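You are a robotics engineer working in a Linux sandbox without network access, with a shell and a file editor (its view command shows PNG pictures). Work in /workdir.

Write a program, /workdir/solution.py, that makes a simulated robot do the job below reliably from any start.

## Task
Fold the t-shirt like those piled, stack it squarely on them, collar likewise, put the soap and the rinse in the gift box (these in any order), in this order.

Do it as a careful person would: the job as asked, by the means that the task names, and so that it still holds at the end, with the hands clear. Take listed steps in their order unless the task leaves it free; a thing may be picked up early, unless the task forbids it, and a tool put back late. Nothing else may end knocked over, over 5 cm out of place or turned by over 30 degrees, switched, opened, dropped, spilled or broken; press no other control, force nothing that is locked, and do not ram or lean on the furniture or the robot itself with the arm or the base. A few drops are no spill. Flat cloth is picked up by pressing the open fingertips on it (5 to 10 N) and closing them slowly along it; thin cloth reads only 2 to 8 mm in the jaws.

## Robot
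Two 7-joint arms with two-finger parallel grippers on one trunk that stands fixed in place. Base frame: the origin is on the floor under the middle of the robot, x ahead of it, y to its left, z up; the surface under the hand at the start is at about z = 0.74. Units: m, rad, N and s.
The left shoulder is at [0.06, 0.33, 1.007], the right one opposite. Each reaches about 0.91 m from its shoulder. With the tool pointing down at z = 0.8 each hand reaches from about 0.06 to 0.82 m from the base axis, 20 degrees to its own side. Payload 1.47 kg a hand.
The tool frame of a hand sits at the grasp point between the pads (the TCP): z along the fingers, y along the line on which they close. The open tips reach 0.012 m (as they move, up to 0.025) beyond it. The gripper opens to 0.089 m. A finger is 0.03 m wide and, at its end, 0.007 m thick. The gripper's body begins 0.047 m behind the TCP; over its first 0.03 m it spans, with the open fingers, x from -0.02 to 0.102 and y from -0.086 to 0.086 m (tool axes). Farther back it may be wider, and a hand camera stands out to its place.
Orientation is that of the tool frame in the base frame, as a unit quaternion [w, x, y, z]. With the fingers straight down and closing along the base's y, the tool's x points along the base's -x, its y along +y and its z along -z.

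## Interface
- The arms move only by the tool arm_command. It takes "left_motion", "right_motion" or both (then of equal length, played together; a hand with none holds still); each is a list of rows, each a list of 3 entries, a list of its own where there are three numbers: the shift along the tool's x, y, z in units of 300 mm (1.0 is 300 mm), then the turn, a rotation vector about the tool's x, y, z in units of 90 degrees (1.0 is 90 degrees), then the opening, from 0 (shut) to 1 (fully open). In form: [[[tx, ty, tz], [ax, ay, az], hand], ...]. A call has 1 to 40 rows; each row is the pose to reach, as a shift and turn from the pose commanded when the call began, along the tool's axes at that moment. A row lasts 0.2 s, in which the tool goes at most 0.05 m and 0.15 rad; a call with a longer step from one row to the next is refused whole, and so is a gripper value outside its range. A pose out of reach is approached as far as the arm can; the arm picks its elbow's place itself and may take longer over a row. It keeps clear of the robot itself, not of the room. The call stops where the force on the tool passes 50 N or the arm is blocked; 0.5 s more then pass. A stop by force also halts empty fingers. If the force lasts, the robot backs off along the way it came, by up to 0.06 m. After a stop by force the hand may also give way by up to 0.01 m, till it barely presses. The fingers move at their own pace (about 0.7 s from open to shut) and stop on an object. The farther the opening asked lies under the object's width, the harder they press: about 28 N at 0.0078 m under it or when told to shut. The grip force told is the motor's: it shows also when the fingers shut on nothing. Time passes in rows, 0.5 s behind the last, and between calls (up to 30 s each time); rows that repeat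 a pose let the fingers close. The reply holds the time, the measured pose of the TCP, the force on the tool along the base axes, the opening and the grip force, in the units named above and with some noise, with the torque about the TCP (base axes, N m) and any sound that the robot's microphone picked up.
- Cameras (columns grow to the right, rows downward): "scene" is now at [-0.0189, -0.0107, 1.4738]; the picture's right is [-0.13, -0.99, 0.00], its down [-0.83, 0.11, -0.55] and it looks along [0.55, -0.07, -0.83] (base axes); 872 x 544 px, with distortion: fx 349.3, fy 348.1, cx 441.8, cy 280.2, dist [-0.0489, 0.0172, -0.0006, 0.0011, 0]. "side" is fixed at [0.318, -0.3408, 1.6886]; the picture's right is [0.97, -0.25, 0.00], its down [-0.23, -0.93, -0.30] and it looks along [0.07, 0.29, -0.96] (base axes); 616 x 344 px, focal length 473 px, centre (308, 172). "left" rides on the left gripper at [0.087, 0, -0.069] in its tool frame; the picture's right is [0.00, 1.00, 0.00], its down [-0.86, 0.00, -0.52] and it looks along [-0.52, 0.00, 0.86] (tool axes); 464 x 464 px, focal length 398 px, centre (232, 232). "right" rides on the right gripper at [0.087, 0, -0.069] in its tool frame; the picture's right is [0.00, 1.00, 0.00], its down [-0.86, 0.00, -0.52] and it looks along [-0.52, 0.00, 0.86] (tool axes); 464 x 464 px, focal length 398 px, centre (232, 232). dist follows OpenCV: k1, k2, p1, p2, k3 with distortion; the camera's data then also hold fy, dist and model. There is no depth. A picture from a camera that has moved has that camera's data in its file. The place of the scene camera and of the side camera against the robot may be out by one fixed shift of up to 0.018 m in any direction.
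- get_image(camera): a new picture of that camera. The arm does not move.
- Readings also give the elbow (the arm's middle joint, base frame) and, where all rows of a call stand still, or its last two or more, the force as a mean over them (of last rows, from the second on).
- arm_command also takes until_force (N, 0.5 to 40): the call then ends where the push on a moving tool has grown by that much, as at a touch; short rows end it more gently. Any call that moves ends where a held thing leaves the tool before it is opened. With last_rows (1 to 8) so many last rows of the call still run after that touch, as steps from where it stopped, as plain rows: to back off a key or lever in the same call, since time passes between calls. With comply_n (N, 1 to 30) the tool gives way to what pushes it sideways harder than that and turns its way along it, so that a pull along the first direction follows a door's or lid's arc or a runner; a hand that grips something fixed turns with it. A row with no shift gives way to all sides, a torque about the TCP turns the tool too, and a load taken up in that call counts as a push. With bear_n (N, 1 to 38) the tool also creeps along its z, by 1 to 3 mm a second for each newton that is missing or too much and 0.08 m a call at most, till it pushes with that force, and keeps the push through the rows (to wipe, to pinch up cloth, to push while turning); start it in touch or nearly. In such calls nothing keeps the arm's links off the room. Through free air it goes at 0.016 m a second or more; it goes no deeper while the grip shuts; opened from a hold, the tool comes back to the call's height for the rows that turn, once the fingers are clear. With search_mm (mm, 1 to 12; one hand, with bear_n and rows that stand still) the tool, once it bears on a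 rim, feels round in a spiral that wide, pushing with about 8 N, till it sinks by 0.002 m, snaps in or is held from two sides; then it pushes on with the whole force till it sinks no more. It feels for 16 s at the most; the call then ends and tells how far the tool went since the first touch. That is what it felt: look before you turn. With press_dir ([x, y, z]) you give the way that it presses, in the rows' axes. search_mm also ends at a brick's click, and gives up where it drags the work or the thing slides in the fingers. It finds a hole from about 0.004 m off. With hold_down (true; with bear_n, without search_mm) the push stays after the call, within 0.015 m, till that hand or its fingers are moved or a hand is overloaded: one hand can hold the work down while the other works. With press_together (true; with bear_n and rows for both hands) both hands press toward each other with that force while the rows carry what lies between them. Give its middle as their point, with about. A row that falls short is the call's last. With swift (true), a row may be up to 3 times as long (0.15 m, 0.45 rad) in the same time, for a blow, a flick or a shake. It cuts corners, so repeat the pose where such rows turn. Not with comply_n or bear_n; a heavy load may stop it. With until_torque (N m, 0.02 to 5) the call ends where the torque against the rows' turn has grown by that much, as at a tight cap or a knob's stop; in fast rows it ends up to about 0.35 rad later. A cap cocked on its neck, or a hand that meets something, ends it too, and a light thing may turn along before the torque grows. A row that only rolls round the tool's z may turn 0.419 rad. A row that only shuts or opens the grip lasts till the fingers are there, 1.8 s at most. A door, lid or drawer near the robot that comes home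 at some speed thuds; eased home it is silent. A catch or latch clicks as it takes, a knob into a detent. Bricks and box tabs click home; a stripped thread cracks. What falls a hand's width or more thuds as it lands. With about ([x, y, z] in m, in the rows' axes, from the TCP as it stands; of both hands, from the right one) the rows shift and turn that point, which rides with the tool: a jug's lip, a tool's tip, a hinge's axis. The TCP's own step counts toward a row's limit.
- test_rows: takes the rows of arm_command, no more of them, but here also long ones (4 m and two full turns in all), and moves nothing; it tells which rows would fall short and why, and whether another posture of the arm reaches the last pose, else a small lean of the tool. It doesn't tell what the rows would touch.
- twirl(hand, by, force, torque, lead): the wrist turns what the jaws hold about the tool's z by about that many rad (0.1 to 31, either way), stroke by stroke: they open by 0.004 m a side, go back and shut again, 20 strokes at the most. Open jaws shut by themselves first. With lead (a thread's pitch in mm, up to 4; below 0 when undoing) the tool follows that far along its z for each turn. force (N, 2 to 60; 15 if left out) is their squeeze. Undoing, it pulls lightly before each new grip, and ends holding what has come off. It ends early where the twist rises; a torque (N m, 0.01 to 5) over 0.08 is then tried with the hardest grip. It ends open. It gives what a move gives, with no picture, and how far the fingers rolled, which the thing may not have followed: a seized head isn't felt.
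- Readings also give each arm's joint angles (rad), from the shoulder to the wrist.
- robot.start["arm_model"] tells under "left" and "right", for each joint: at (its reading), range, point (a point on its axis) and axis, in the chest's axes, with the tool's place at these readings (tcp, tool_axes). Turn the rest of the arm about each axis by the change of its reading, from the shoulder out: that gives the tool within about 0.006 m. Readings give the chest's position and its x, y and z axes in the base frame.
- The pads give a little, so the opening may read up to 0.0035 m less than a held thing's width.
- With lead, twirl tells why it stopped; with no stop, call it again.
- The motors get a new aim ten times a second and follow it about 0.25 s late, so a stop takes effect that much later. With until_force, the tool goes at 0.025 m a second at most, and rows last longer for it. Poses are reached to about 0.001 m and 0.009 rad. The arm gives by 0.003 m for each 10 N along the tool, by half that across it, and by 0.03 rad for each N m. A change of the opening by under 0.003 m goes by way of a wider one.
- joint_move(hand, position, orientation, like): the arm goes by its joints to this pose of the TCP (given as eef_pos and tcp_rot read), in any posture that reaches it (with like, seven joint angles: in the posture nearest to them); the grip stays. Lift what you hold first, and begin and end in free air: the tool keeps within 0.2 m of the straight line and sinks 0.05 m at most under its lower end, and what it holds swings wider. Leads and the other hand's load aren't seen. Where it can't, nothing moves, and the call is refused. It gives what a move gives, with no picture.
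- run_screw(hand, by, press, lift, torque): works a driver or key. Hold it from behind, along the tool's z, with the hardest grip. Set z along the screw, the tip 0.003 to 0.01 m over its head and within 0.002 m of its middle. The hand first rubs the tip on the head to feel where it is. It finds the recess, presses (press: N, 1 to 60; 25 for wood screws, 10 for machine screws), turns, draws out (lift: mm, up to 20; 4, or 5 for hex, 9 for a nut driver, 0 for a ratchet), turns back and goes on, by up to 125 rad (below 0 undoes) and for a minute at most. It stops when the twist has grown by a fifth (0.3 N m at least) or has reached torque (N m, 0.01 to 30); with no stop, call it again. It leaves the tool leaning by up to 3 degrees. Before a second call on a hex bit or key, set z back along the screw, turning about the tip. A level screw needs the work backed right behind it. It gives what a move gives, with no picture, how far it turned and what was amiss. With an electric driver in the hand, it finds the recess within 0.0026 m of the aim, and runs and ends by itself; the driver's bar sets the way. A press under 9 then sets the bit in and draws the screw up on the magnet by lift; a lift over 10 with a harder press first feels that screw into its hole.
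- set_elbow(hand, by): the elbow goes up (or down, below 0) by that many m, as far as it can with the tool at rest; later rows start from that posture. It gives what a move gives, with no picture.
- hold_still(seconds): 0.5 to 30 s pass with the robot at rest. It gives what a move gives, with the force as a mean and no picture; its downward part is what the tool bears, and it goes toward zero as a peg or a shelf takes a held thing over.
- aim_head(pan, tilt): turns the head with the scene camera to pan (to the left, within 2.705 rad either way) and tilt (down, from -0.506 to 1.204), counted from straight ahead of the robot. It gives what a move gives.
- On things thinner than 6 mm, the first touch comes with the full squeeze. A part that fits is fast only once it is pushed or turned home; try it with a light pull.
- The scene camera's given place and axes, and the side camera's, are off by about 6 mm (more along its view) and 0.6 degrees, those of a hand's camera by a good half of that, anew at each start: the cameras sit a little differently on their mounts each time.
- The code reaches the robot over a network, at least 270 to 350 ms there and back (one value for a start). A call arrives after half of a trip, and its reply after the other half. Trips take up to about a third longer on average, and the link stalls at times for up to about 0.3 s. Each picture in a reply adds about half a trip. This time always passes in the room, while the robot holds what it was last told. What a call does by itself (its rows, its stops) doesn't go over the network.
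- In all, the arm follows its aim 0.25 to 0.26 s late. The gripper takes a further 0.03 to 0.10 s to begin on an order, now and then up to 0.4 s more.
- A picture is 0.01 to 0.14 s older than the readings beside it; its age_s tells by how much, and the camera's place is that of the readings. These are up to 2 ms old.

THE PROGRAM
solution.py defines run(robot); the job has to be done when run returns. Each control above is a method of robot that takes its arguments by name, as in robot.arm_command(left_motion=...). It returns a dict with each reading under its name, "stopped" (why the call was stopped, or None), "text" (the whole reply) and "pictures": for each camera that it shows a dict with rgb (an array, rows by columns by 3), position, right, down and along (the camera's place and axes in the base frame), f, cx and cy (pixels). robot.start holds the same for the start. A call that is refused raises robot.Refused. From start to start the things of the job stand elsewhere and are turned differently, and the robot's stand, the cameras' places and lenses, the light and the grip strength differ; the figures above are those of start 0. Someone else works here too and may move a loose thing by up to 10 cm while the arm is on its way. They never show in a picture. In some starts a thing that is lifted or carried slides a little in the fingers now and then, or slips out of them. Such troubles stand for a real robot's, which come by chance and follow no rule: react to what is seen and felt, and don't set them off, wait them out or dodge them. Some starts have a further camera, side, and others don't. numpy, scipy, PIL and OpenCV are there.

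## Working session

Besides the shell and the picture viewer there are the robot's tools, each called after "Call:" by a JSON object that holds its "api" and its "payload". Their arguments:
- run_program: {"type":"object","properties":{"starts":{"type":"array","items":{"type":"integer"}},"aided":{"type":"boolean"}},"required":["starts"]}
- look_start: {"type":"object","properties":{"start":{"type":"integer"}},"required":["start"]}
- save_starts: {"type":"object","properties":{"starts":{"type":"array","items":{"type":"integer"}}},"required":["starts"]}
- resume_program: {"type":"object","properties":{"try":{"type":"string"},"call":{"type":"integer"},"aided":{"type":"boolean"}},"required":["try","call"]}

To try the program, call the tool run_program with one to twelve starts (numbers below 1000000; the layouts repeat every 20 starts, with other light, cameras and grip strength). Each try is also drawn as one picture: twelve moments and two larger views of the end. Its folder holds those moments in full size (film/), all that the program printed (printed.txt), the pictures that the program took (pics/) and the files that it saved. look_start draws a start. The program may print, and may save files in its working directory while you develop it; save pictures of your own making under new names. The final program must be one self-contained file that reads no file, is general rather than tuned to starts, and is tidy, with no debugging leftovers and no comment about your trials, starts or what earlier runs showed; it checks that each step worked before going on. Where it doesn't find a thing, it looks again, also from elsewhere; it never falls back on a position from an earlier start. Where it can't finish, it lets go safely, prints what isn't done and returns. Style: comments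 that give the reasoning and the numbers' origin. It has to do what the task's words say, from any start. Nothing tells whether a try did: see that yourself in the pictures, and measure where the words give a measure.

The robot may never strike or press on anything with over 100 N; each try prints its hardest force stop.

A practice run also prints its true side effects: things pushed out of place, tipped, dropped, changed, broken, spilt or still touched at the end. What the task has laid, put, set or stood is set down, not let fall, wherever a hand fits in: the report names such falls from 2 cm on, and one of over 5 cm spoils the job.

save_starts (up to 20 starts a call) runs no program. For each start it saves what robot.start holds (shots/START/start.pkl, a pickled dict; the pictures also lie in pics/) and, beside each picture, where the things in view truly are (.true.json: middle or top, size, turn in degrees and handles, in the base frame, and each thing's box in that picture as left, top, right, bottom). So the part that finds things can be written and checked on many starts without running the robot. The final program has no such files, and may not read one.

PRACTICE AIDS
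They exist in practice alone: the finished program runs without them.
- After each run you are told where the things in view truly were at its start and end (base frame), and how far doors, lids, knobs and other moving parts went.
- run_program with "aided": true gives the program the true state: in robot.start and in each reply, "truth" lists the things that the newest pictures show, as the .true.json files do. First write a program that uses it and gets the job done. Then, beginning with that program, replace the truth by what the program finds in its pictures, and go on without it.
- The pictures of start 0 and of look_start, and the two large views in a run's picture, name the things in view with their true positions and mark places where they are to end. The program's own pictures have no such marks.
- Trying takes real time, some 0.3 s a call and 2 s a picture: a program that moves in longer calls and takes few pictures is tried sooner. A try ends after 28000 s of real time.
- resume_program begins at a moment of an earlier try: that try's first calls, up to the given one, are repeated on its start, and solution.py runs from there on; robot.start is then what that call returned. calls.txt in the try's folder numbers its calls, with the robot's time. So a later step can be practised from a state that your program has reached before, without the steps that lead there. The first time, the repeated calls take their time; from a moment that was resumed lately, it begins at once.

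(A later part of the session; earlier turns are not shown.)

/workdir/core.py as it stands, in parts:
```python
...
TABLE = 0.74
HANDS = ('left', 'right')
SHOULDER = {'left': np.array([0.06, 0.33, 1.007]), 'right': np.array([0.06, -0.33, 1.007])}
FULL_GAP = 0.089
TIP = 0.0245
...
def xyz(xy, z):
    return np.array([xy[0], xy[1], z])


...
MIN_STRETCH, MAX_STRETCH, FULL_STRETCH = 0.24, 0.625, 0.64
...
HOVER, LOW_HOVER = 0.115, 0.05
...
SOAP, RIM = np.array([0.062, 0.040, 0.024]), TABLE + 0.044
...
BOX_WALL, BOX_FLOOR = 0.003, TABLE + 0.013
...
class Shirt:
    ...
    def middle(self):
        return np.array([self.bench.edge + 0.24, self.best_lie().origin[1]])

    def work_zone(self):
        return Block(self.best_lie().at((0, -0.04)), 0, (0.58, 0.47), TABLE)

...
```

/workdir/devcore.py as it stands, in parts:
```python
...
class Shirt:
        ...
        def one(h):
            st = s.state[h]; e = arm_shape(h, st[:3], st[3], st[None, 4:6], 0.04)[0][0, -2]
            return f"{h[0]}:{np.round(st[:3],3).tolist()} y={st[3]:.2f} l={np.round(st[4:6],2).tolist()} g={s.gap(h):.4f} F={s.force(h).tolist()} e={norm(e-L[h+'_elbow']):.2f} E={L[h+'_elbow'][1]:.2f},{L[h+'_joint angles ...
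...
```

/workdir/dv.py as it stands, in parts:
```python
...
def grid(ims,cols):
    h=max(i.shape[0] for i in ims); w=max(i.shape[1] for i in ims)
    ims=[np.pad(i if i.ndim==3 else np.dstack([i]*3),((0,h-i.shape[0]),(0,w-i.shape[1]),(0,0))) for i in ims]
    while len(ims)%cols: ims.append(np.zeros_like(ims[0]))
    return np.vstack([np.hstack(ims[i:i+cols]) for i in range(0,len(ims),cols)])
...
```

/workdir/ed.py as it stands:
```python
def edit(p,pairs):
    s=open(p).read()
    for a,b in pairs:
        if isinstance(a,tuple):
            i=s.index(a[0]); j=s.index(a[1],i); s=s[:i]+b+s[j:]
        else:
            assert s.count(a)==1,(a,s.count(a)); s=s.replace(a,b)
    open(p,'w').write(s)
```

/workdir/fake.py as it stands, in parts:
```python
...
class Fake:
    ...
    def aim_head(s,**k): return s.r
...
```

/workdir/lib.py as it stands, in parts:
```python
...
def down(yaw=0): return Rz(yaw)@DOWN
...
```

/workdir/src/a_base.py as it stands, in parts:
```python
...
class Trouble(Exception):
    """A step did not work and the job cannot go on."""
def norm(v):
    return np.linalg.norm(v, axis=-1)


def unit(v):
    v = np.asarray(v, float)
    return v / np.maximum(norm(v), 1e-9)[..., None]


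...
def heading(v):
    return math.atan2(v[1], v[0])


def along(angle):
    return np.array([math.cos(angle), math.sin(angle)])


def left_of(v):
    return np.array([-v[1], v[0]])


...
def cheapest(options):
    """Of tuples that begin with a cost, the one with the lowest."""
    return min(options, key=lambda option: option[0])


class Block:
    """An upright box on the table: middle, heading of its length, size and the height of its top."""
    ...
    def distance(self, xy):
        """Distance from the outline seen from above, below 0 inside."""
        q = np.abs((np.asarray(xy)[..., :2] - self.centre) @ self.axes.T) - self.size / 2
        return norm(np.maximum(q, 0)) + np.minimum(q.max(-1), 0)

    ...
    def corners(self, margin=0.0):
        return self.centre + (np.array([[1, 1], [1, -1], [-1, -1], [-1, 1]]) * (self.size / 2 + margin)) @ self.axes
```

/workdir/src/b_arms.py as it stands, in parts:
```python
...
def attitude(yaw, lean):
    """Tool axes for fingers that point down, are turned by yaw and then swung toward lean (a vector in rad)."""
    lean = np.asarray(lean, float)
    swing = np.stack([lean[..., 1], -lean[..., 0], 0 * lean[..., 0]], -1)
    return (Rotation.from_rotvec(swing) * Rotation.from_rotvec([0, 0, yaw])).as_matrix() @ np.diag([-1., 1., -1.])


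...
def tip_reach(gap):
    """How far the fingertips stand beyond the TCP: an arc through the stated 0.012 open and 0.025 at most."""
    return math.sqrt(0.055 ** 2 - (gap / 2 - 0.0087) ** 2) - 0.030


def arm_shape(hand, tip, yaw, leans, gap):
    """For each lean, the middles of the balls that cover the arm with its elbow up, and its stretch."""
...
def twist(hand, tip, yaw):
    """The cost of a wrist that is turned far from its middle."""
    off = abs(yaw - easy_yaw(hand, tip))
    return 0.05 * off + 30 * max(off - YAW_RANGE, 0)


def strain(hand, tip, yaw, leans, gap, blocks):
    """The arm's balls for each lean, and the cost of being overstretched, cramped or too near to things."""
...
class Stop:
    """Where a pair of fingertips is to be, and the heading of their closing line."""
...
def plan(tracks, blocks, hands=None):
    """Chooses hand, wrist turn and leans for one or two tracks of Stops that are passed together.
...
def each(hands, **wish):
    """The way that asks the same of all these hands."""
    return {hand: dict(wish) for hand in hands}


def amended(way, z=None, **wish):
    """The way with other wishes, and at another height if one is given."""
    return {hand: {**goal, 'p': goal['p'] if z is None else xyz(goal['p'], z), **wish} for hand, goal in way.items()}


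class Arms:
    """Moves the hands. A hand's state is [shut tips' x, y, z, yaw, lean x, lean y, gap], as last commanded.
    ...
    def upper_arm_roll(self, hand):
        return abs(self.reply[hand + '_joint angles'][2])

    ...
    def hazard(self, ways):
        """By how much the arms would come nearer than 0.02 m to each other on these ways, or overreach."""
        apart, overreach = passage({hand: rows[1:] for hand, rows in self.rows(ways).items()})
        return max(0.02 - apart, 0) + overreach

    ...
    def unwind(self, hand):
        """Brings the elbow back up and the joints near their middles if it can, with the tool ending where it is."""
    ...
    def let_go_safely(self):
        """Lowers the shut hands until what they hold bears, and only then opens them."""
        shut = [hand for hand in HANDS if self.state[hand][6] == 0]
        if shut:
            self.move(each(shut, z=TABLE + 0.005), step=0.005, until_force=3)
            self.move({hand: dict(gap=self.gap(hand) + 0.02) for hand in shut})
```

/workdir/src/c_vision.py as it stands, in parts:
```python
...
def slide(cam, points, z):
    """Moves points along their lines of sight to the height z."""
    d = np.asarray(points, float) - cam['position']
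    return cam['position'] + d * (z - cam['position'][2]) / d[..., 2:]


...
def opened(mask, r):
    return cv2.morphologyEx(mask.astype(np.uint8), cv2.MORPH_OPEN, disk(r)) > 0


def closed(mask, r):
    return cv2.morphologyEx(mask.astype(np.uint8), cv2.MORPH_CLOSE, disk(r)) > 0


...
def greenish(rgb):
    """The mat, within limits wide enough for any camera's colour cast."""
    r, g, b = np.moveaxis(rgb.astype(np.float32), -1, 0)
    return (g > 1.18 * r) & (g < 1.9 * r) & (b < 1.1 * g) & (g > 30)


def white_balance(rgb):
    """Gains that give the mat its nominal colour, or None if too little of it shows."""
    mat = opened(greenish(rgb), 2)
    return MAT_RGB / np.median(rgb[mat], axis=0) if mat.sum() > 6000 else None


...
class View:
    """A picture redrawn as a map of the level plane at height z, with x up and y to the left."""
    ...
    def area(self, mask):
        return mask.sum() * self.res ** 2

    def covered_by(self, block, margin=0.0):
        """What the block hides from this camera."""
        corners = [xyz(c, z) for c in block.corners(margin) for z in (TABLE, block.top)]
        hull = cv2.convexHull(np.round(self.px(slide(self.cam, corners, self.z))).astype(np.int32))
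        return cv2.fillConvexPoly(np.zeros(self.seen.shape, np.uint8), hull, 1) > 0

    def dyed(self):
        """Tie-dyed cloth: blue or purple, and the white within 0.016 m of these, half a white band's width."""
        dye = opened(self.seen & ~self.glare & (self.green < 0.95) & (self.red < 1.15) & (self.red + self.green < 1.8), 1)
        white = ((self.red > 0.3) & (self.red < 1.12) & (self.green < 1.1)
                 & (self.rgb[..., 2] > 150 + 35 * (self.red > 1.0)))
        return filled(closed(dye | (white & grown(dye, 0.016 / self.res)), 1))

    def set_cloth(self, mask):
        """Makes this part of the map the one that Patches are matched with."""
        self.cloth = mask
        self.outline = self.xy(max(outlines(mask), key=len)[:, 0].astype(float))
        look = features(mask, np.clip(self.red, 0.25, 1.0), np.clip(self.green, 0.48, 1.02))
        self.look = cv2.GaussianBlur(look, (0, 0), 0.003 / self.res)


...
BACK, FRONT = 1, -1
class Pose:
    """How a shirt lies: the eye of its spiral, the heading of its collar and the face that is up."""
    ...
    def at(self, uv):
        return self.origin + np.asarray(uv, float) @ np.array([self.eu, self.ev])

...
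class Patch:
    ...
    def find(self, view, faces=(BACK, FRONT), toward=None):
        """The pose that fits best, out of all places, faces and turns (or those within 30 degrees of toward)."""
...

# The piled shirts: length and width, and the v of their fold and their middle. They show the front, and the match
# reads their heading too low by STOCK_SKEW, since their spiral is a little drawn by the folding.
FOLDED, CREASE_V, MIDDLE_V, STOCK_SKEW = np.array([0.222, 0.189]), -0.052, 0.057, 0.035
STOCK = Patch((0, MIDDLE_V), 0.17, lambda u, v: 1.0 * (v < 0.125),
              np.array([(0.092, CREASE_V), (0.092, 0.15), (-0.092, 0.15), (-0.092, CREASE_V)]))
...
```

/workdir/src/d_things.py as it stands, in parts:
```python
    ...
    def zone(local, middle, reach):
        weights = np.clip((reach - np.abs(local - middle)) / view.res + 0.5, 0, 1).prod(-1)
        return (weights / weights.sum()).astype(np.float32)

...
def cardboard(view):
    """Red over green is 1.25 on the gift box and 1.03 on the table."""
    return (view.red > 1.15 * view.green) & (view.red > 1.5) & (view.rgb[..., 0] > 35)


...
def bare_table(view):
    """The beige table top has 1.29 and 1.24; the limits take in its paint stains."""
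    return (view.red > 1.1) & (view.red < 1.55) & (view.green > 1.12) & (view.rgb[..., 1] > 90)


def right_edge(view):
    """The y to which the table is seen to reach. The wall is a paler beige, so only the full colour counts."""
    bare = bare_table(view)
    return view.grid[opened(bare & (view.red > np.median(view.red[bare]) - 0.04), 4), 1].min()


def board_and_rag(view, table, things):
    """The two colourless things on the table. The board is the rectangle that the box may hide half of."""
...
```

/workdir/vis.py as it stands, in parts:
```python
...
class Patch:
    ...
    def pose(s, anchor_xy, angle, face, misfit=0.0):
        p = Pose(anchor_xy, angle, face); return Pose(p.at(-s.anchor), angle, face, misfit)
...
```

```bash
cd /workdir && python - <<'E'
from ed import edit
edit('src/c_vision.py',[("""# The piled shirts: length and width, and the v of their fold and their middle. They show the front, and the match
# reads their heading too low by STOCK_SKEW, since their spiral is a little drawn by the folding.""",
"""# Measures of the piled shirts, which show their front: length and width, the v of their fold and of their middle,
# and the angle between their print and their edges.""")])
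E
cat > src/e_bench.py <<'E'
# ---------------------------------------------------------------- getting about and looking

# Out to the sides, the arms leave the head a free view. Far ahead, they are well stretched, so that the elbows stay
# over the table: with a hand close to its shoulder, the elbow may swing out into whatever stands beside the robot.
PARKED = {'left': [0.66, 0.42, 1.0], 'right': [0.66, -0.42, 1.0]}
# The hand camera's place in the tool frame and the angle between its view and the fingers, from the description.
CAMERA_IN_TOOL, CAMERA_SLANT = np.array([0.087, 0, -0.069]), 0.54
# Camera heights: from the first the spread shirt fits in the picture, from the second a pixel is under 1 mm.
HIGH, LOW = 0.58, 0.32
# High pictures over these places together cover all of the table that the arms reach.
LOOKOUTS = np.array([(0.5, -0.33), (0.55, 0), (0.5, 0.33), (0.65, -0.45), (0.4, -0.15), (0.65, 0.4)])
FINDERS = {'gift box': find_box, 'rinse': find_rinse, 'soap': find_soap}


class Bench:
    """The robot at its table, with what it has seen there."""

    def __init__(self, robot):
        self.robot, self.arms = robot, Arms(robot)
        self.gains, self.things = {}, {}
        self.near_edge = self.right_edge = self.beside_box = self.board = None
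        self.lane = self.box_home = None

    def blocks(self, *without):
        return [block for name, block in self.things.items() if name not in without]

    def lane_beside(self, box):
        """From and to which y the table is free between the box and the pile, whose board stands out a little."""
        return box.corners()[:, 1].max(), self.things['pile'].corners(0.015)[:, 1].min()

    # ---- getting about

    def routes(self, way):
        """Routes to the goals, the plainest first: up, across and down. One hand may fly higher, go first or turn apart."""
        hands = list(way)
        orders = [[hands]] + [[[a], [b]] for a, b in itertools.permutations(hands, 2)]
        for lift, turning, order, upper in itertools.product((0, 0.08, 0.16), ('with', 'before', 'after'), orders, hands):
            level = {hand: TABLE + HOVER + lift * (hand == upper) for hand in hands}

            def aloft(hand, point):
                # Rising toward the shoulder keeps a far hand within reach.
                return point + max(level[hand] - point[2], 0) * xyz(0.25 * unit(SHOULDER[hand][:2] - point[:2]), 1)

            ups = {h: dict(p=aloft(h, self.arms.tip(h))) for h in hands if self.arms.tip(h)[2] < TABLE + HOVER - 0.01}
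            downs = {h: dict(p=way[h]['p']) for h in hands if way[h]['p'][2] < level[h]}
            flight = {h: {**way[h], 'p': aloft(h, np.array(way[h]['p'], float))} for h in hands}
            turns = {h: dict(yaw=flight[h].pop('yaw')) for h in hands if turning != 'with'}
            groups = [hands] if lift == 0 else [[upper], [h for h in hands if h != upper]]
            legs = ([(ups, group) for group in groups] + [(turns, hands)] * (turning == 'before')
                    + [(flight, group) for group in order] + [(turns, hands)] * (turning == 'after')
                    + [(downs, group) for group in groups[::-1]])
            yield [{'step': 0.075 if goals is flight else 0.035, **{h: goals[h] for h in group if h in goals}}
                   for goals, group in legs if goals.keys() & set(group)]

    def travel(self, way):
        """A brisk move through free air by the first safe route, or else the safest; a call a leg, to cut no corner."""
        best = (math.inf, None)
        for route in self.routes(way):
            best = cheapest([best, (self.arms.hazard(route), route)])
            if best[0] == 0:
                break
        return all(self.arms.move(leg, swift=True) for leg in best[1])

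    def away(self, hands=HANDS):
        return [hand for hand in hands if norm(self.arms.tip(hand) - PARKED[hand]) > 0.02]

    def park(self, hands=HANDS):
        """Takes the hands to their sides, and unwinds an arm whose elbow has drifted from where the plans take it to be."""
        for _ in range(4):
            if self.away(hands):
                self.travel({h: dict(p=PARKED[h], yaw=math.pi, lean=(0, 0), gap=FULL_GAP) for h in self.away(hands)})
        if self.away(hands):
            raise Trouble('the arms cannot get clear')
        for hand in hands:
            if self.arms.upper_arm_roll(hand) > 0.5:
                self.arms.unwind(hand)

    def approach(self, way):
        """Travels to the way's goals; by way of the parking places if the arms could meet or an elbow is far out."""
        if len(set(self.away()) | set(way)) == 2 or any(self.arms.upper_arm_roll(hand) > 1 for hand in way):
            self.park()
        return self.travel(way)

    # ---- looking

    def picture(self, camera):
        """A new picture, with the white balance of the last one in which this camera saw the mat."""
        cam = dict(self.robot.get_image(camera=camera)['pictures'][camera])
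        for key in ('position', 'right', 'down', 'along'):
            cam[key] = np.array(cam[key], float)
        gain = white_balance(cam['rgb'])
        if gain is not None:
            self.gains[camera] = gain
        cam['gain'] = self.gains.get(camera, np.ones(3))
        return cam

    @staticmethod
    def hand_for(xy):
        return 'left' if xy[1] > 0.1 else 'right'

    def look_down(self, xy, height=HIGH, hand=None, z=TABLE):
        """A picture from straight over a place, where a wrong height shifts nothing, or from as near as the hand reaches."""
        hand = hand or self.hand_for(xy)
        toward = unit(SHOULDER[hand][:2] - xy)
        for back in np.arange(0, 0.5, 0.02):
            lean = np.array([CAMERA_SLANT, 0]) - toward * math.atan2(back, height)
            tip = xyz(xy + back * toward, z + height) + attitude(math.pi, lean) @ ([0, 0, TIP] - CAMERA_IN_TOOL)
            if arm_shape(hand, tip, math.pi, lean[None], FULL_GAP)[1][0] < MAX_STRETCH:
                break
        self.approach({hand: dict(p=tip, yaw=math.pi, lean=lean, gap=FULL_GAP)})
        return self.picture(hand)

    def overview(self, z):
        """The whole table from the head, with all dyed cloth marked."""
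        self.park()
        view = View(self.picture('scene'), (0.55, 0), 0.7, z, 0.004)
        if not view.dyed().any():
            raise Trouble('no t-shirt is to be seen')
        view.set_cloth(view.dyed())
        return view

    def locate(self, name):
        """Finds a thing from close above; if it is not where it was last seen, from high over the table first."""
        finder, thing = FINDERS[name], self.things.get(name)
        for lookout in [None] + ([thing.centre] if thing else []) + list(LOOKOUTS):
            if lookout is not None:
                thing = finder(self.look_down(lookout), lookout, 0.33)
            for _ in range(3):
                if thing is None:
                    break
                aim = thing.centre
                thing = finder(self.look_down(aim, LOW), aim, 0.16)
                if thing and norm(thing.centre - aim) < 0.02:
                    self.things[name] = thing
                    return thing
        raise Trouble(f'the {name} is not to be seen')

    @staticmethod
    def stock_pose(cam, centre, z):
        view = View(cam, centre, 0.26, z)
        if not view.dyed().any():
            return Pose(centre, 0, FRONT, math.inf)
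        view.set_cloth(view.dyed())
        return STOCK.find(view, (FRONT,))

    def locate_pile(self):
        """The top shirt's place and collar. Its height is where the lines of sight from two places 0.14 m apart meet."""
        z, aims = TABLE + 0.06, [self.things['pile'].centre] if 'pile' in self.things else []
        for aim in aims + [None] + list(LOOKOUTS[::-1]):
            if aim is None:
                aim = STOCK.find(self.overview(z), (FRONT,)).at(STOCK.anchor)
            cams = [self.look_down(aim + [0, side], 0.5, 'left' if aim[1] > -0.1 else 'right') for side in (0.07, -0.07)]
            poses = [self.stock_pose(cam, aim, z) for cam in cams]
            if max(pose.misfit for pose in poses) < 0.2:
                seen = np.array([xyz(pose.at(STOCK.anchor), z) for pose in poses])
                heights = np.arange(TABLE, TABLE + 0.16, 0.001)
                points = np.array([[slide(cam, point, h) for cam, point in zip(cams, seen)] for h in heights])
                centre = points[np.argmin(norm(points[:, 0] - points[:, 1]))].mean(0)
                # The Block is 0.005 m larger all round, for the shirts underneath and the bulge of the top one.
                angle = heading(poses[0].ev + poses[1].ev) + STOCK_SKEW
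                self.things['pile'] = Block(centre, angle, FOLDED + 0.01, centre[2] + 0.005)
                return self.things['pile']
        raise Trouble('the pile is not to be seen')

    def locate_near_edge(self):
        """The mat lies along the table's near edge, 0.02 m from it."""
        for aim in np.array([(0.45, 0), (0.4, -0.15), (0.4, 0.15)]):
            view = View(self.look_down(aim, hand='left'), aim)
            mat = opened(greenish(view.rgb), 2)
            if view.area(mat) > 0.02:
                return view.grid[mat, 0].min() - 0.02
        raise Trouble("the table's edge is not to be seen")

    def survey(self):
        self.robot.aim_head(pan=0, tilt=0.95)
        self.arms.move(each(HANDS, z=1.05, yaw=math.pi))
        self.locate_pile()
        self.near_edge = self.locate_near_edge()
        gifts_and_box = [self.locate(name) for name in FINDERS]
        # Beyond the box, on the side away from the shirt, is where things can be put out of the way.
        aim = self.things['gift box'].centre + [0.1, -0.14]
        view = self.beside_box = View(self.look_down(aim), aim)
        self.right_edge = right_edge(view)
        self.board, rag = board_and_rag(view, (view.grid > (self.near_edge, self.right_edge)).all(-1), gifts_and_box)
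        if rag:
            self.things['rag'] = rag
E
cat > src/f_gifts.py <<'E'
# ---------------------------------------------------------------- the soap, the rinse and their box

# The flat shirt is 0.324 m wide at the body and 0.42 to 0.5 m over the sleeves, as these curl or not. Below the first
# width there is no room to grip the sleeves; the second is enough.
NARROW_LANE, WIDE_LANE = 0.42, 0.465
# A push well above the force reading's noise of about 1 N, and too light to harm anything.
TOUCH = 2.5


class Gift:
    """The soap or the rinse, handled by one hand."""

    def __init__(self, bench, name):
        self.bench, self.arms, self.name = bench, bench.arms, name
        # For the present hold: the size across and along the closing line, and the tips' height over its underside.
        self.hand = self.size = self.foot = None
        self.attempts = 0

    def held(self):
        return self.size[1] - 0.008 < self.arms.gap(self.hand) < self.size[1] + 0.006

    def move(self, **goal):
        return self.arms.move({self.hand: goal}, step=0.03)

    def feel_down(self, near, lowest):
        """Lowers the hand until it touches, and tells the height reached. From near on it creeps, since stops come late."""
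        self.arms.move({self.hand: dict(z=near), 'step': 0.005}, {self.hand: dict(z=lowest), 'step': 0.0015}, until_force=TOUCH)
        return self.arms.tip(self.hand)[2]

    def withdraw(self, gap):
        self.move(gap=gap)
        self.move(z=TABLE + 0.14)

    def best_hold(self, thing, height):
        """The way to the thing, the opening, and the thing's size across and along the closing line.

        The narrow side and a wide opening are best; it takes less where a neighbour leaves the fingers no room."""
        others, holds = self.bench.blocks(self.name), [(thing.angle + math.pi / 2, thing.size, 0)]
        if self.name == 'soap':
            holds.append((thing.angle, thing.size[::-1], 0.6))
        elif thing.size[0] == thing.size[1]:
            holds = [(closing, thing.size, 0) for closing in np.arange(8) * math.pi / 8]
        options = []
        for (closing, size, extra), (slack, risk) in itertools.product(holds, ((0.022, 0), (0.013, 0.3))):
            gap = size[1] + slack
            cost, ways, _ = plan([[Stop(xyz(thing.centre, height), closing, pinch=True, gap=gap)]], others, (self.hand,))
            # A finger is 0.03 m wide and 0.007 m thick.
            fingers = Block(thing.centre, closing, (gap + 0.014, 0.03), height).corners()
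            rim = np.vstack([np.linspace(*fingers[:2], 3), np.linspace(*fingers[2:], 3)])
            room = min(block.distance(rim).min() for block in others)
            options.append((cost + extra + risk + 100 * max(0.012 - room, 0), ways[0], gap, size))
        return cheapest(options)[1:]

    def pick(self):
        """Grips the thing where it was last located, and tells whether it is in the hand."""
        thing = self.bench.things[self.name]
        self.hand, tall = self.bench.hand_for(thing.centre), thing.top > TABLE + 0.06
        # What stands is gripped at its middle; that keeps its top under the gripper's body.
        self.foot = 0.028 if tall else 0.004
        way, gap, self.size = self.best_hold(thing, TABLE + self.foot)
        self.bench.approach(amended(way, z=TABLE + 0.13, gap=gap))
        # Someone may have moved it while the hand was on its way.
        again = FINDERS[self.name](self.bench.picture(self.hand), thing.centre, 0.08)
        if again is None or norm(again.centre - thing.centre) > 0.014:
            return False
        self.move(z=thing.top + 0.008)
        # What lies is gripped just above its support, be it the table or the board; the tips reach farther as they shut.
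        low = self.feel_down(TABLE + self.foot, TABLE + self.foot) if tall else self.feel_down(TABLE + 0.012, TABLE - 0.008)
        if low < thing.top - 0.012:
            self.move(z=low + (0 if tall else TIP - tip_reach(gap) + self.foot))
            self.move(gap=0)
            if self.held():
                return True
        self.withdraw(gap)
        return False

    def carry(self, xy, closing):
        """Takes the thing over xy without tilting it, as low as what is on the way allows, so that a slip does no harm."""
        start, others = self.arms.state[self.hand].copy(), self.bench.blocks(self.name)
        path = np.linspace(start[:2], xy, 20)
        z = max([TABLE + 0.02] + [block.top for block in others if block.distance(path).min() < 0.055]) + 0.018 + self.foot
        goal = xyz(xy, TABLE + 0.01 + self.foot)

        def lean(yaw):
            return norm(start[4:6]) * along(heading(start[4:6]) + yaw - start[3])

        def cost(yaw):
            return twist(self.hand, goal, yaw) + strain(self.hand, goal, yaw, lean(yaw)[None], self.size[1], others)[1][0]

        yaws = np.linspace(start[3], min(closing + math.pi * np.arange(-3.5, 5), key=cost), 6)
        arrived = self.arms.move(*[{self.hand: dict(p=xyz(place, z), yaw=yaw, lean=lean(yaw))}
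                                   for place, yaw in zip(np.linspace(start[:2], xy, 6), yaws)], step=0.03)
        self.bench.things[self.name].centre = self.arms.tip(self.hand)[:2]
        return arrived and self.held()

    def set_down(self, ground, fussy=False):
        """Lowers the thing until it bears, and lets go; if fussy, not where it bears on a rim or on the other gift."""
        rest, start = ground + self.foot, self.arms.tip(self.hand)[2]
        if self.held() and self.feel_down(rest + 0.008, rest - 0.025) > rest + 0.016 and fussy and self.held():
            self.move(z=start)
            return False
        self.withdraw(self.size[1] + 0.01)
        return True

    def free_place(self, *zones):
        """A spot of bare table near the gift box that is out of the zones, within easy reach and roomy for the hand."""
        view, things = self.bench.beside_box, self.bench.things
        bare = closed(opened(bare_table(view), 2), 5) & (view.grid[..., 1] > self.bench.right_edge)
        room = cv2.distanceTransform(np.pad(bare, 1).astype(np.uint8), cv2.DIST_L2, 5)[1:-1:4, 1:-1:4].ravel() * view.res
        spots = view.grid[::4, ::4].reshape(-1, 2)
        reach = norm(spots - SHOULDER[self.bench.hand_for(view.centre)][:2])
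        # Next to the other gift the whole gripper, 0.086 m to a side, must fit; next to the rest the open fingers.
        other = things['rinse' if self.name == 'soap' else 'soap']
        flaws = ([5 * (0.05 - room), np.abs(reach - 0.47) - 0.18, (0.11 - other.distance(spots)) / 2]
                 + [0.065 - block.distance(spots) for block in self.bench.blocks(self.name) + list(zones)])
        return spots[np.argmin(norm(spots - things['gift box'].centre) + 15 * np.maximum(flaws, 0).sum(0))]

    def put_down_at(self, spot):
        if self.held():
            self.carry(spot, self.arms.state[self.hand][3] + math.pi / 2)
        self.set_down(TABLE)

    def put_aside(self, *zones):
        """Takes the thing out of the zones that the shirt and the box will sweep, unless no spot is any better."""
        for _ in range(8):
            spot = self.free_place(*zones)
            here, there = np.min([zone.distance([self.bench.things[self.name].centre, spot]) for zone in zones], 0)
            if here > min(0.03, there - 0.02):
                return
            if self.pick():
                self.put_down_at(spot)
            self.bench.locate(self.name)
        raise Trouble(f'the {self.name} would not get out of the way')

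    def place_in(self, box):
        """The place and closing line in the box that leave most room round the thing and the opening fingers."""
        length, width = self.size
        rim = np.array([(a * length / 2, b * width / 2) for a in (-1, 0, 1) for b in (-1, 1)]
                       + [(a * 0.015, b * (width / 2 + 0.014)) for a in (-1, 0, 1) for b in (-1, 1)])
        inside = [block for block in self.bench.blocks(self.name, 'gift box') if box.distance(block.centre) < 0]
        offsets = np.array(list(itertools.product(np.arange(-0.05, 0.051, 0.002), repeat=2)))
        options = []
        for turn in (math.pi / 2, 0):
            ev = along(box.angle + turn)
            points = (box.centre + offsets @ box.axes)[:, None] + rim @ np.array([ev, left_of(ev)])
            room = np.min([-box.distance(points) - BOX_WALL] + [block.distance(points) for block in inside], 0).min(1)
            # The first thing goes toward a corner, to leave the other half free. It takes the side away from the mat,
            # since a box that overhangs its board would tip and slide under a load at the other end.
            merit = room if inside else np.minimum(room, 0.009) - offsets @ np.copysign([0.1, 0.03], box.axes[:, 1])
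            options.append((-merit.max(), offsets[merit.argmax()], box.angle + turn + math.pi / 2))
        _, offset, closing = cheapest(options)
        return box.centre + offset @ box.axes, closing

    def box_stays(self, box):
        """Whether the brown that the hand's camera sees past the fingers still lies within the box's outline."""
        view = View(self.bench.picture(self.hand), box.centre, 0.2, RIM)
        brown = opened(cardboard(view), 3)
        return brown.sum() > 200 and view.covered_by(box, 0.008)[brown].mean() > 0.93

    def packed(self):
        """Whether the thing was last seen within the box's walls, allowing 0.008 m for the camera's error."""
        return self.bench.things['gift box'].distance(self.bench.things[self.name].corners(-0.008)).max() < -BOX_WALL

    def pack(self):
        """Tries once to put the thing in the gift box; if the box has moved or is in the way, it goes beside it."""
        box, spot = self.bench.things['gift box'], self.free_place()
        self.attempts += 1
        if self.pick() and not (self.carry(*self.place_in(box)) and self.box_stays(box) and self.set_down(BOX_FLOOR, True)):
            self.put_down_at(spot)


def box_berth(bench):
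    """Where the gift box is to stand during the folding: in its place, or as near to it as leaves the shirt a lane."""
    box = bench.things['gift box']
    if np.ptp(bench.lane_beside(box)) > NARROW_LANE:
        return box
    options = [(math.inf, box)]
    for shift in itertools.product(np.arange(-0.2, 0.21, 0.01), np.arange(-0.25, -0.02, 0.01)):
        moved = Block(box.centre + shift, box.angle, box.size, box.top)
        room = [min(moved.distance(block.corners()).min(), block.distance(moved.corners()).min()) for block in bench.blocks(*FINDERS)]
        if min(room) > 0.02 and (moved.corners() - 0.02 > (bench.near_edge, bench.right_edge)).all():
            options.append((norm(shift) + 5 * max(WIDE_LANE - np.ptp(bench.lane_beside(moved)), 0), moved))
    return cheapest(options)[1]


def carry_box(bench, box, goal):
    """Carries the empty gift box by the middle of one wall, and sets it down by touch."""
    arms, others, options = bench.arms, bench.blocks('gift box'), []
    for axis, side in itertools.product((0, 1), (-1, 1)):
        wall = box.centre + side * box.axes[axis] * (box.size[axis] - BOX_WALL) / 2
        track = [Stop(xyz(xy, TABLE + 0.022), heading(box.axes[axis]), pinch=True, gap=0.03)
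                 for xy in (wall, wall + goal - box.centre)]
        cost, ways, hands = plan([track], others)
        room = min(block.distance(stop.point) for block in others for stop in track)
        # A long wall is nearer to the box's middle, so the box sags less.
        options.append((cost + 100 * max(0.04 - room, 0) + (axis == 0), ways[0], hands[0]))
    _, way, hand = cheapest(options)
    path = np.linspace(box.centre, goal, 8)
    lift = max([0.02] + [block.top - TABLE + 0.015 for block in others if block.distance(path).min() < box.size[0] / 2 + 0.01])
    bench.approach(amended(way, z=TABLE + 0.13, gap=0.03))
    arms.move({hand: dict(z=RIM + 0.012)})
    if arms.move(way, step=0.005, until_force=4) and arms.move({hand: dict(gap=0)}):
        arms.move({hand: dict(by=[0, 0, lift])}, {hand: dict(by=xyz(goal - box.centre, 0))}, step=0.02)
        arms.move({hand: dict(z=TABLE + 0.035)}, {hand: dict(z=TABLE + 0.008), 'step': 0.002}, step=0.005, until_force=TOUCH)
    arms.move({hand: dict(gap=0.02)})
    arms.move({hand: dict(z=TABLE + 0.14)})


def move_box(bench, goal):
    """Moves the gift box until a new picture shows it at the goal, and tells whether that came about."""
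    for attempts_left in range(4, -1, -1):
        box = bench.locate('gift box')
        if norm(goal - box.centre) < 0.015:
            return True
        if attempts_left:
            carry_box(bench, box, goal)
    return False


def fill_box(bench, gifts):
    """Packs the gifts in turn until new pictures show them all in the box; one that failed twice lets the other go first."""
    for attempts_left in range(10, -1, -1):
        for name in FINDERS:
            bench.locate(name)
        missing = [gift for gift in gifts if not gift.packed()]
        if not missing:
            return
        if attempts_left:
            min(missing, key=lambda gift: gift.attempts // 2).pack()
    raise Trouble(' and '.join('the ' + gift.name for gift in missing) + ' would not go into the gift box')
E
cat > src/h_run.py <<'E'
# ---------------------------------------------------------------- the job

def run(robot):
    bench = Bench(robot)
    shirt, soap, rinse = Shirt(bench), Gift(bench, 'soap'), Gift(bench, 'rinse')

    def make_room():
        box, berth = bench.things['gift box'], box_berth(bench)
        bench.lane = bench.lane_beside(berth)
        for gift in (rinse, soap):
            gift.put_aside(shirt.work_zone(), *([] if berth is box else [berth]))
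        if berth is not box:
            # The shirt is laid out in whatever lane this leaves.
            bench.box_home = box.centre
            move_box(bench, berth.centre)
            bench.lane = bench.lane_beside(bench.things['gift box'])

    def pack():
        if bench.box_home is not None and move_box(bench, bench.box_home):
            bench.box_home = None
        # The soap goes in first: the gripper's body would meet a bottle that stands in the box.
        fill_box(bench, [soap, rinse])

    steps = [('look over the table', bench.survey), ('make room for the t-shirt', make_room),
             ('fold the t-shirt and stack it on the pile', shirt.fold_and_stack),
             ('put the soap and the rinse in the gift box', pack)]
    try:
        while steps:
            steps[0][1]()
            steps.pop(0)
    except Exception as trouble:
        print(f'Stopped: {trouble}.')
    try:
        bench.arms.let_go_safely()
        bench.park()
    except (Trouble, robot.Refused) as trouble:
        print(f'The hands are not parked: {trouble}.')
    undone = [name for name, _ in steps] + ['put the gift box back in its place'] * (bench.box_home is not None)
    if undone:
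        print('Not done: ' + '; '.join(undone) + '.')
E
```

```text
(no output)
```

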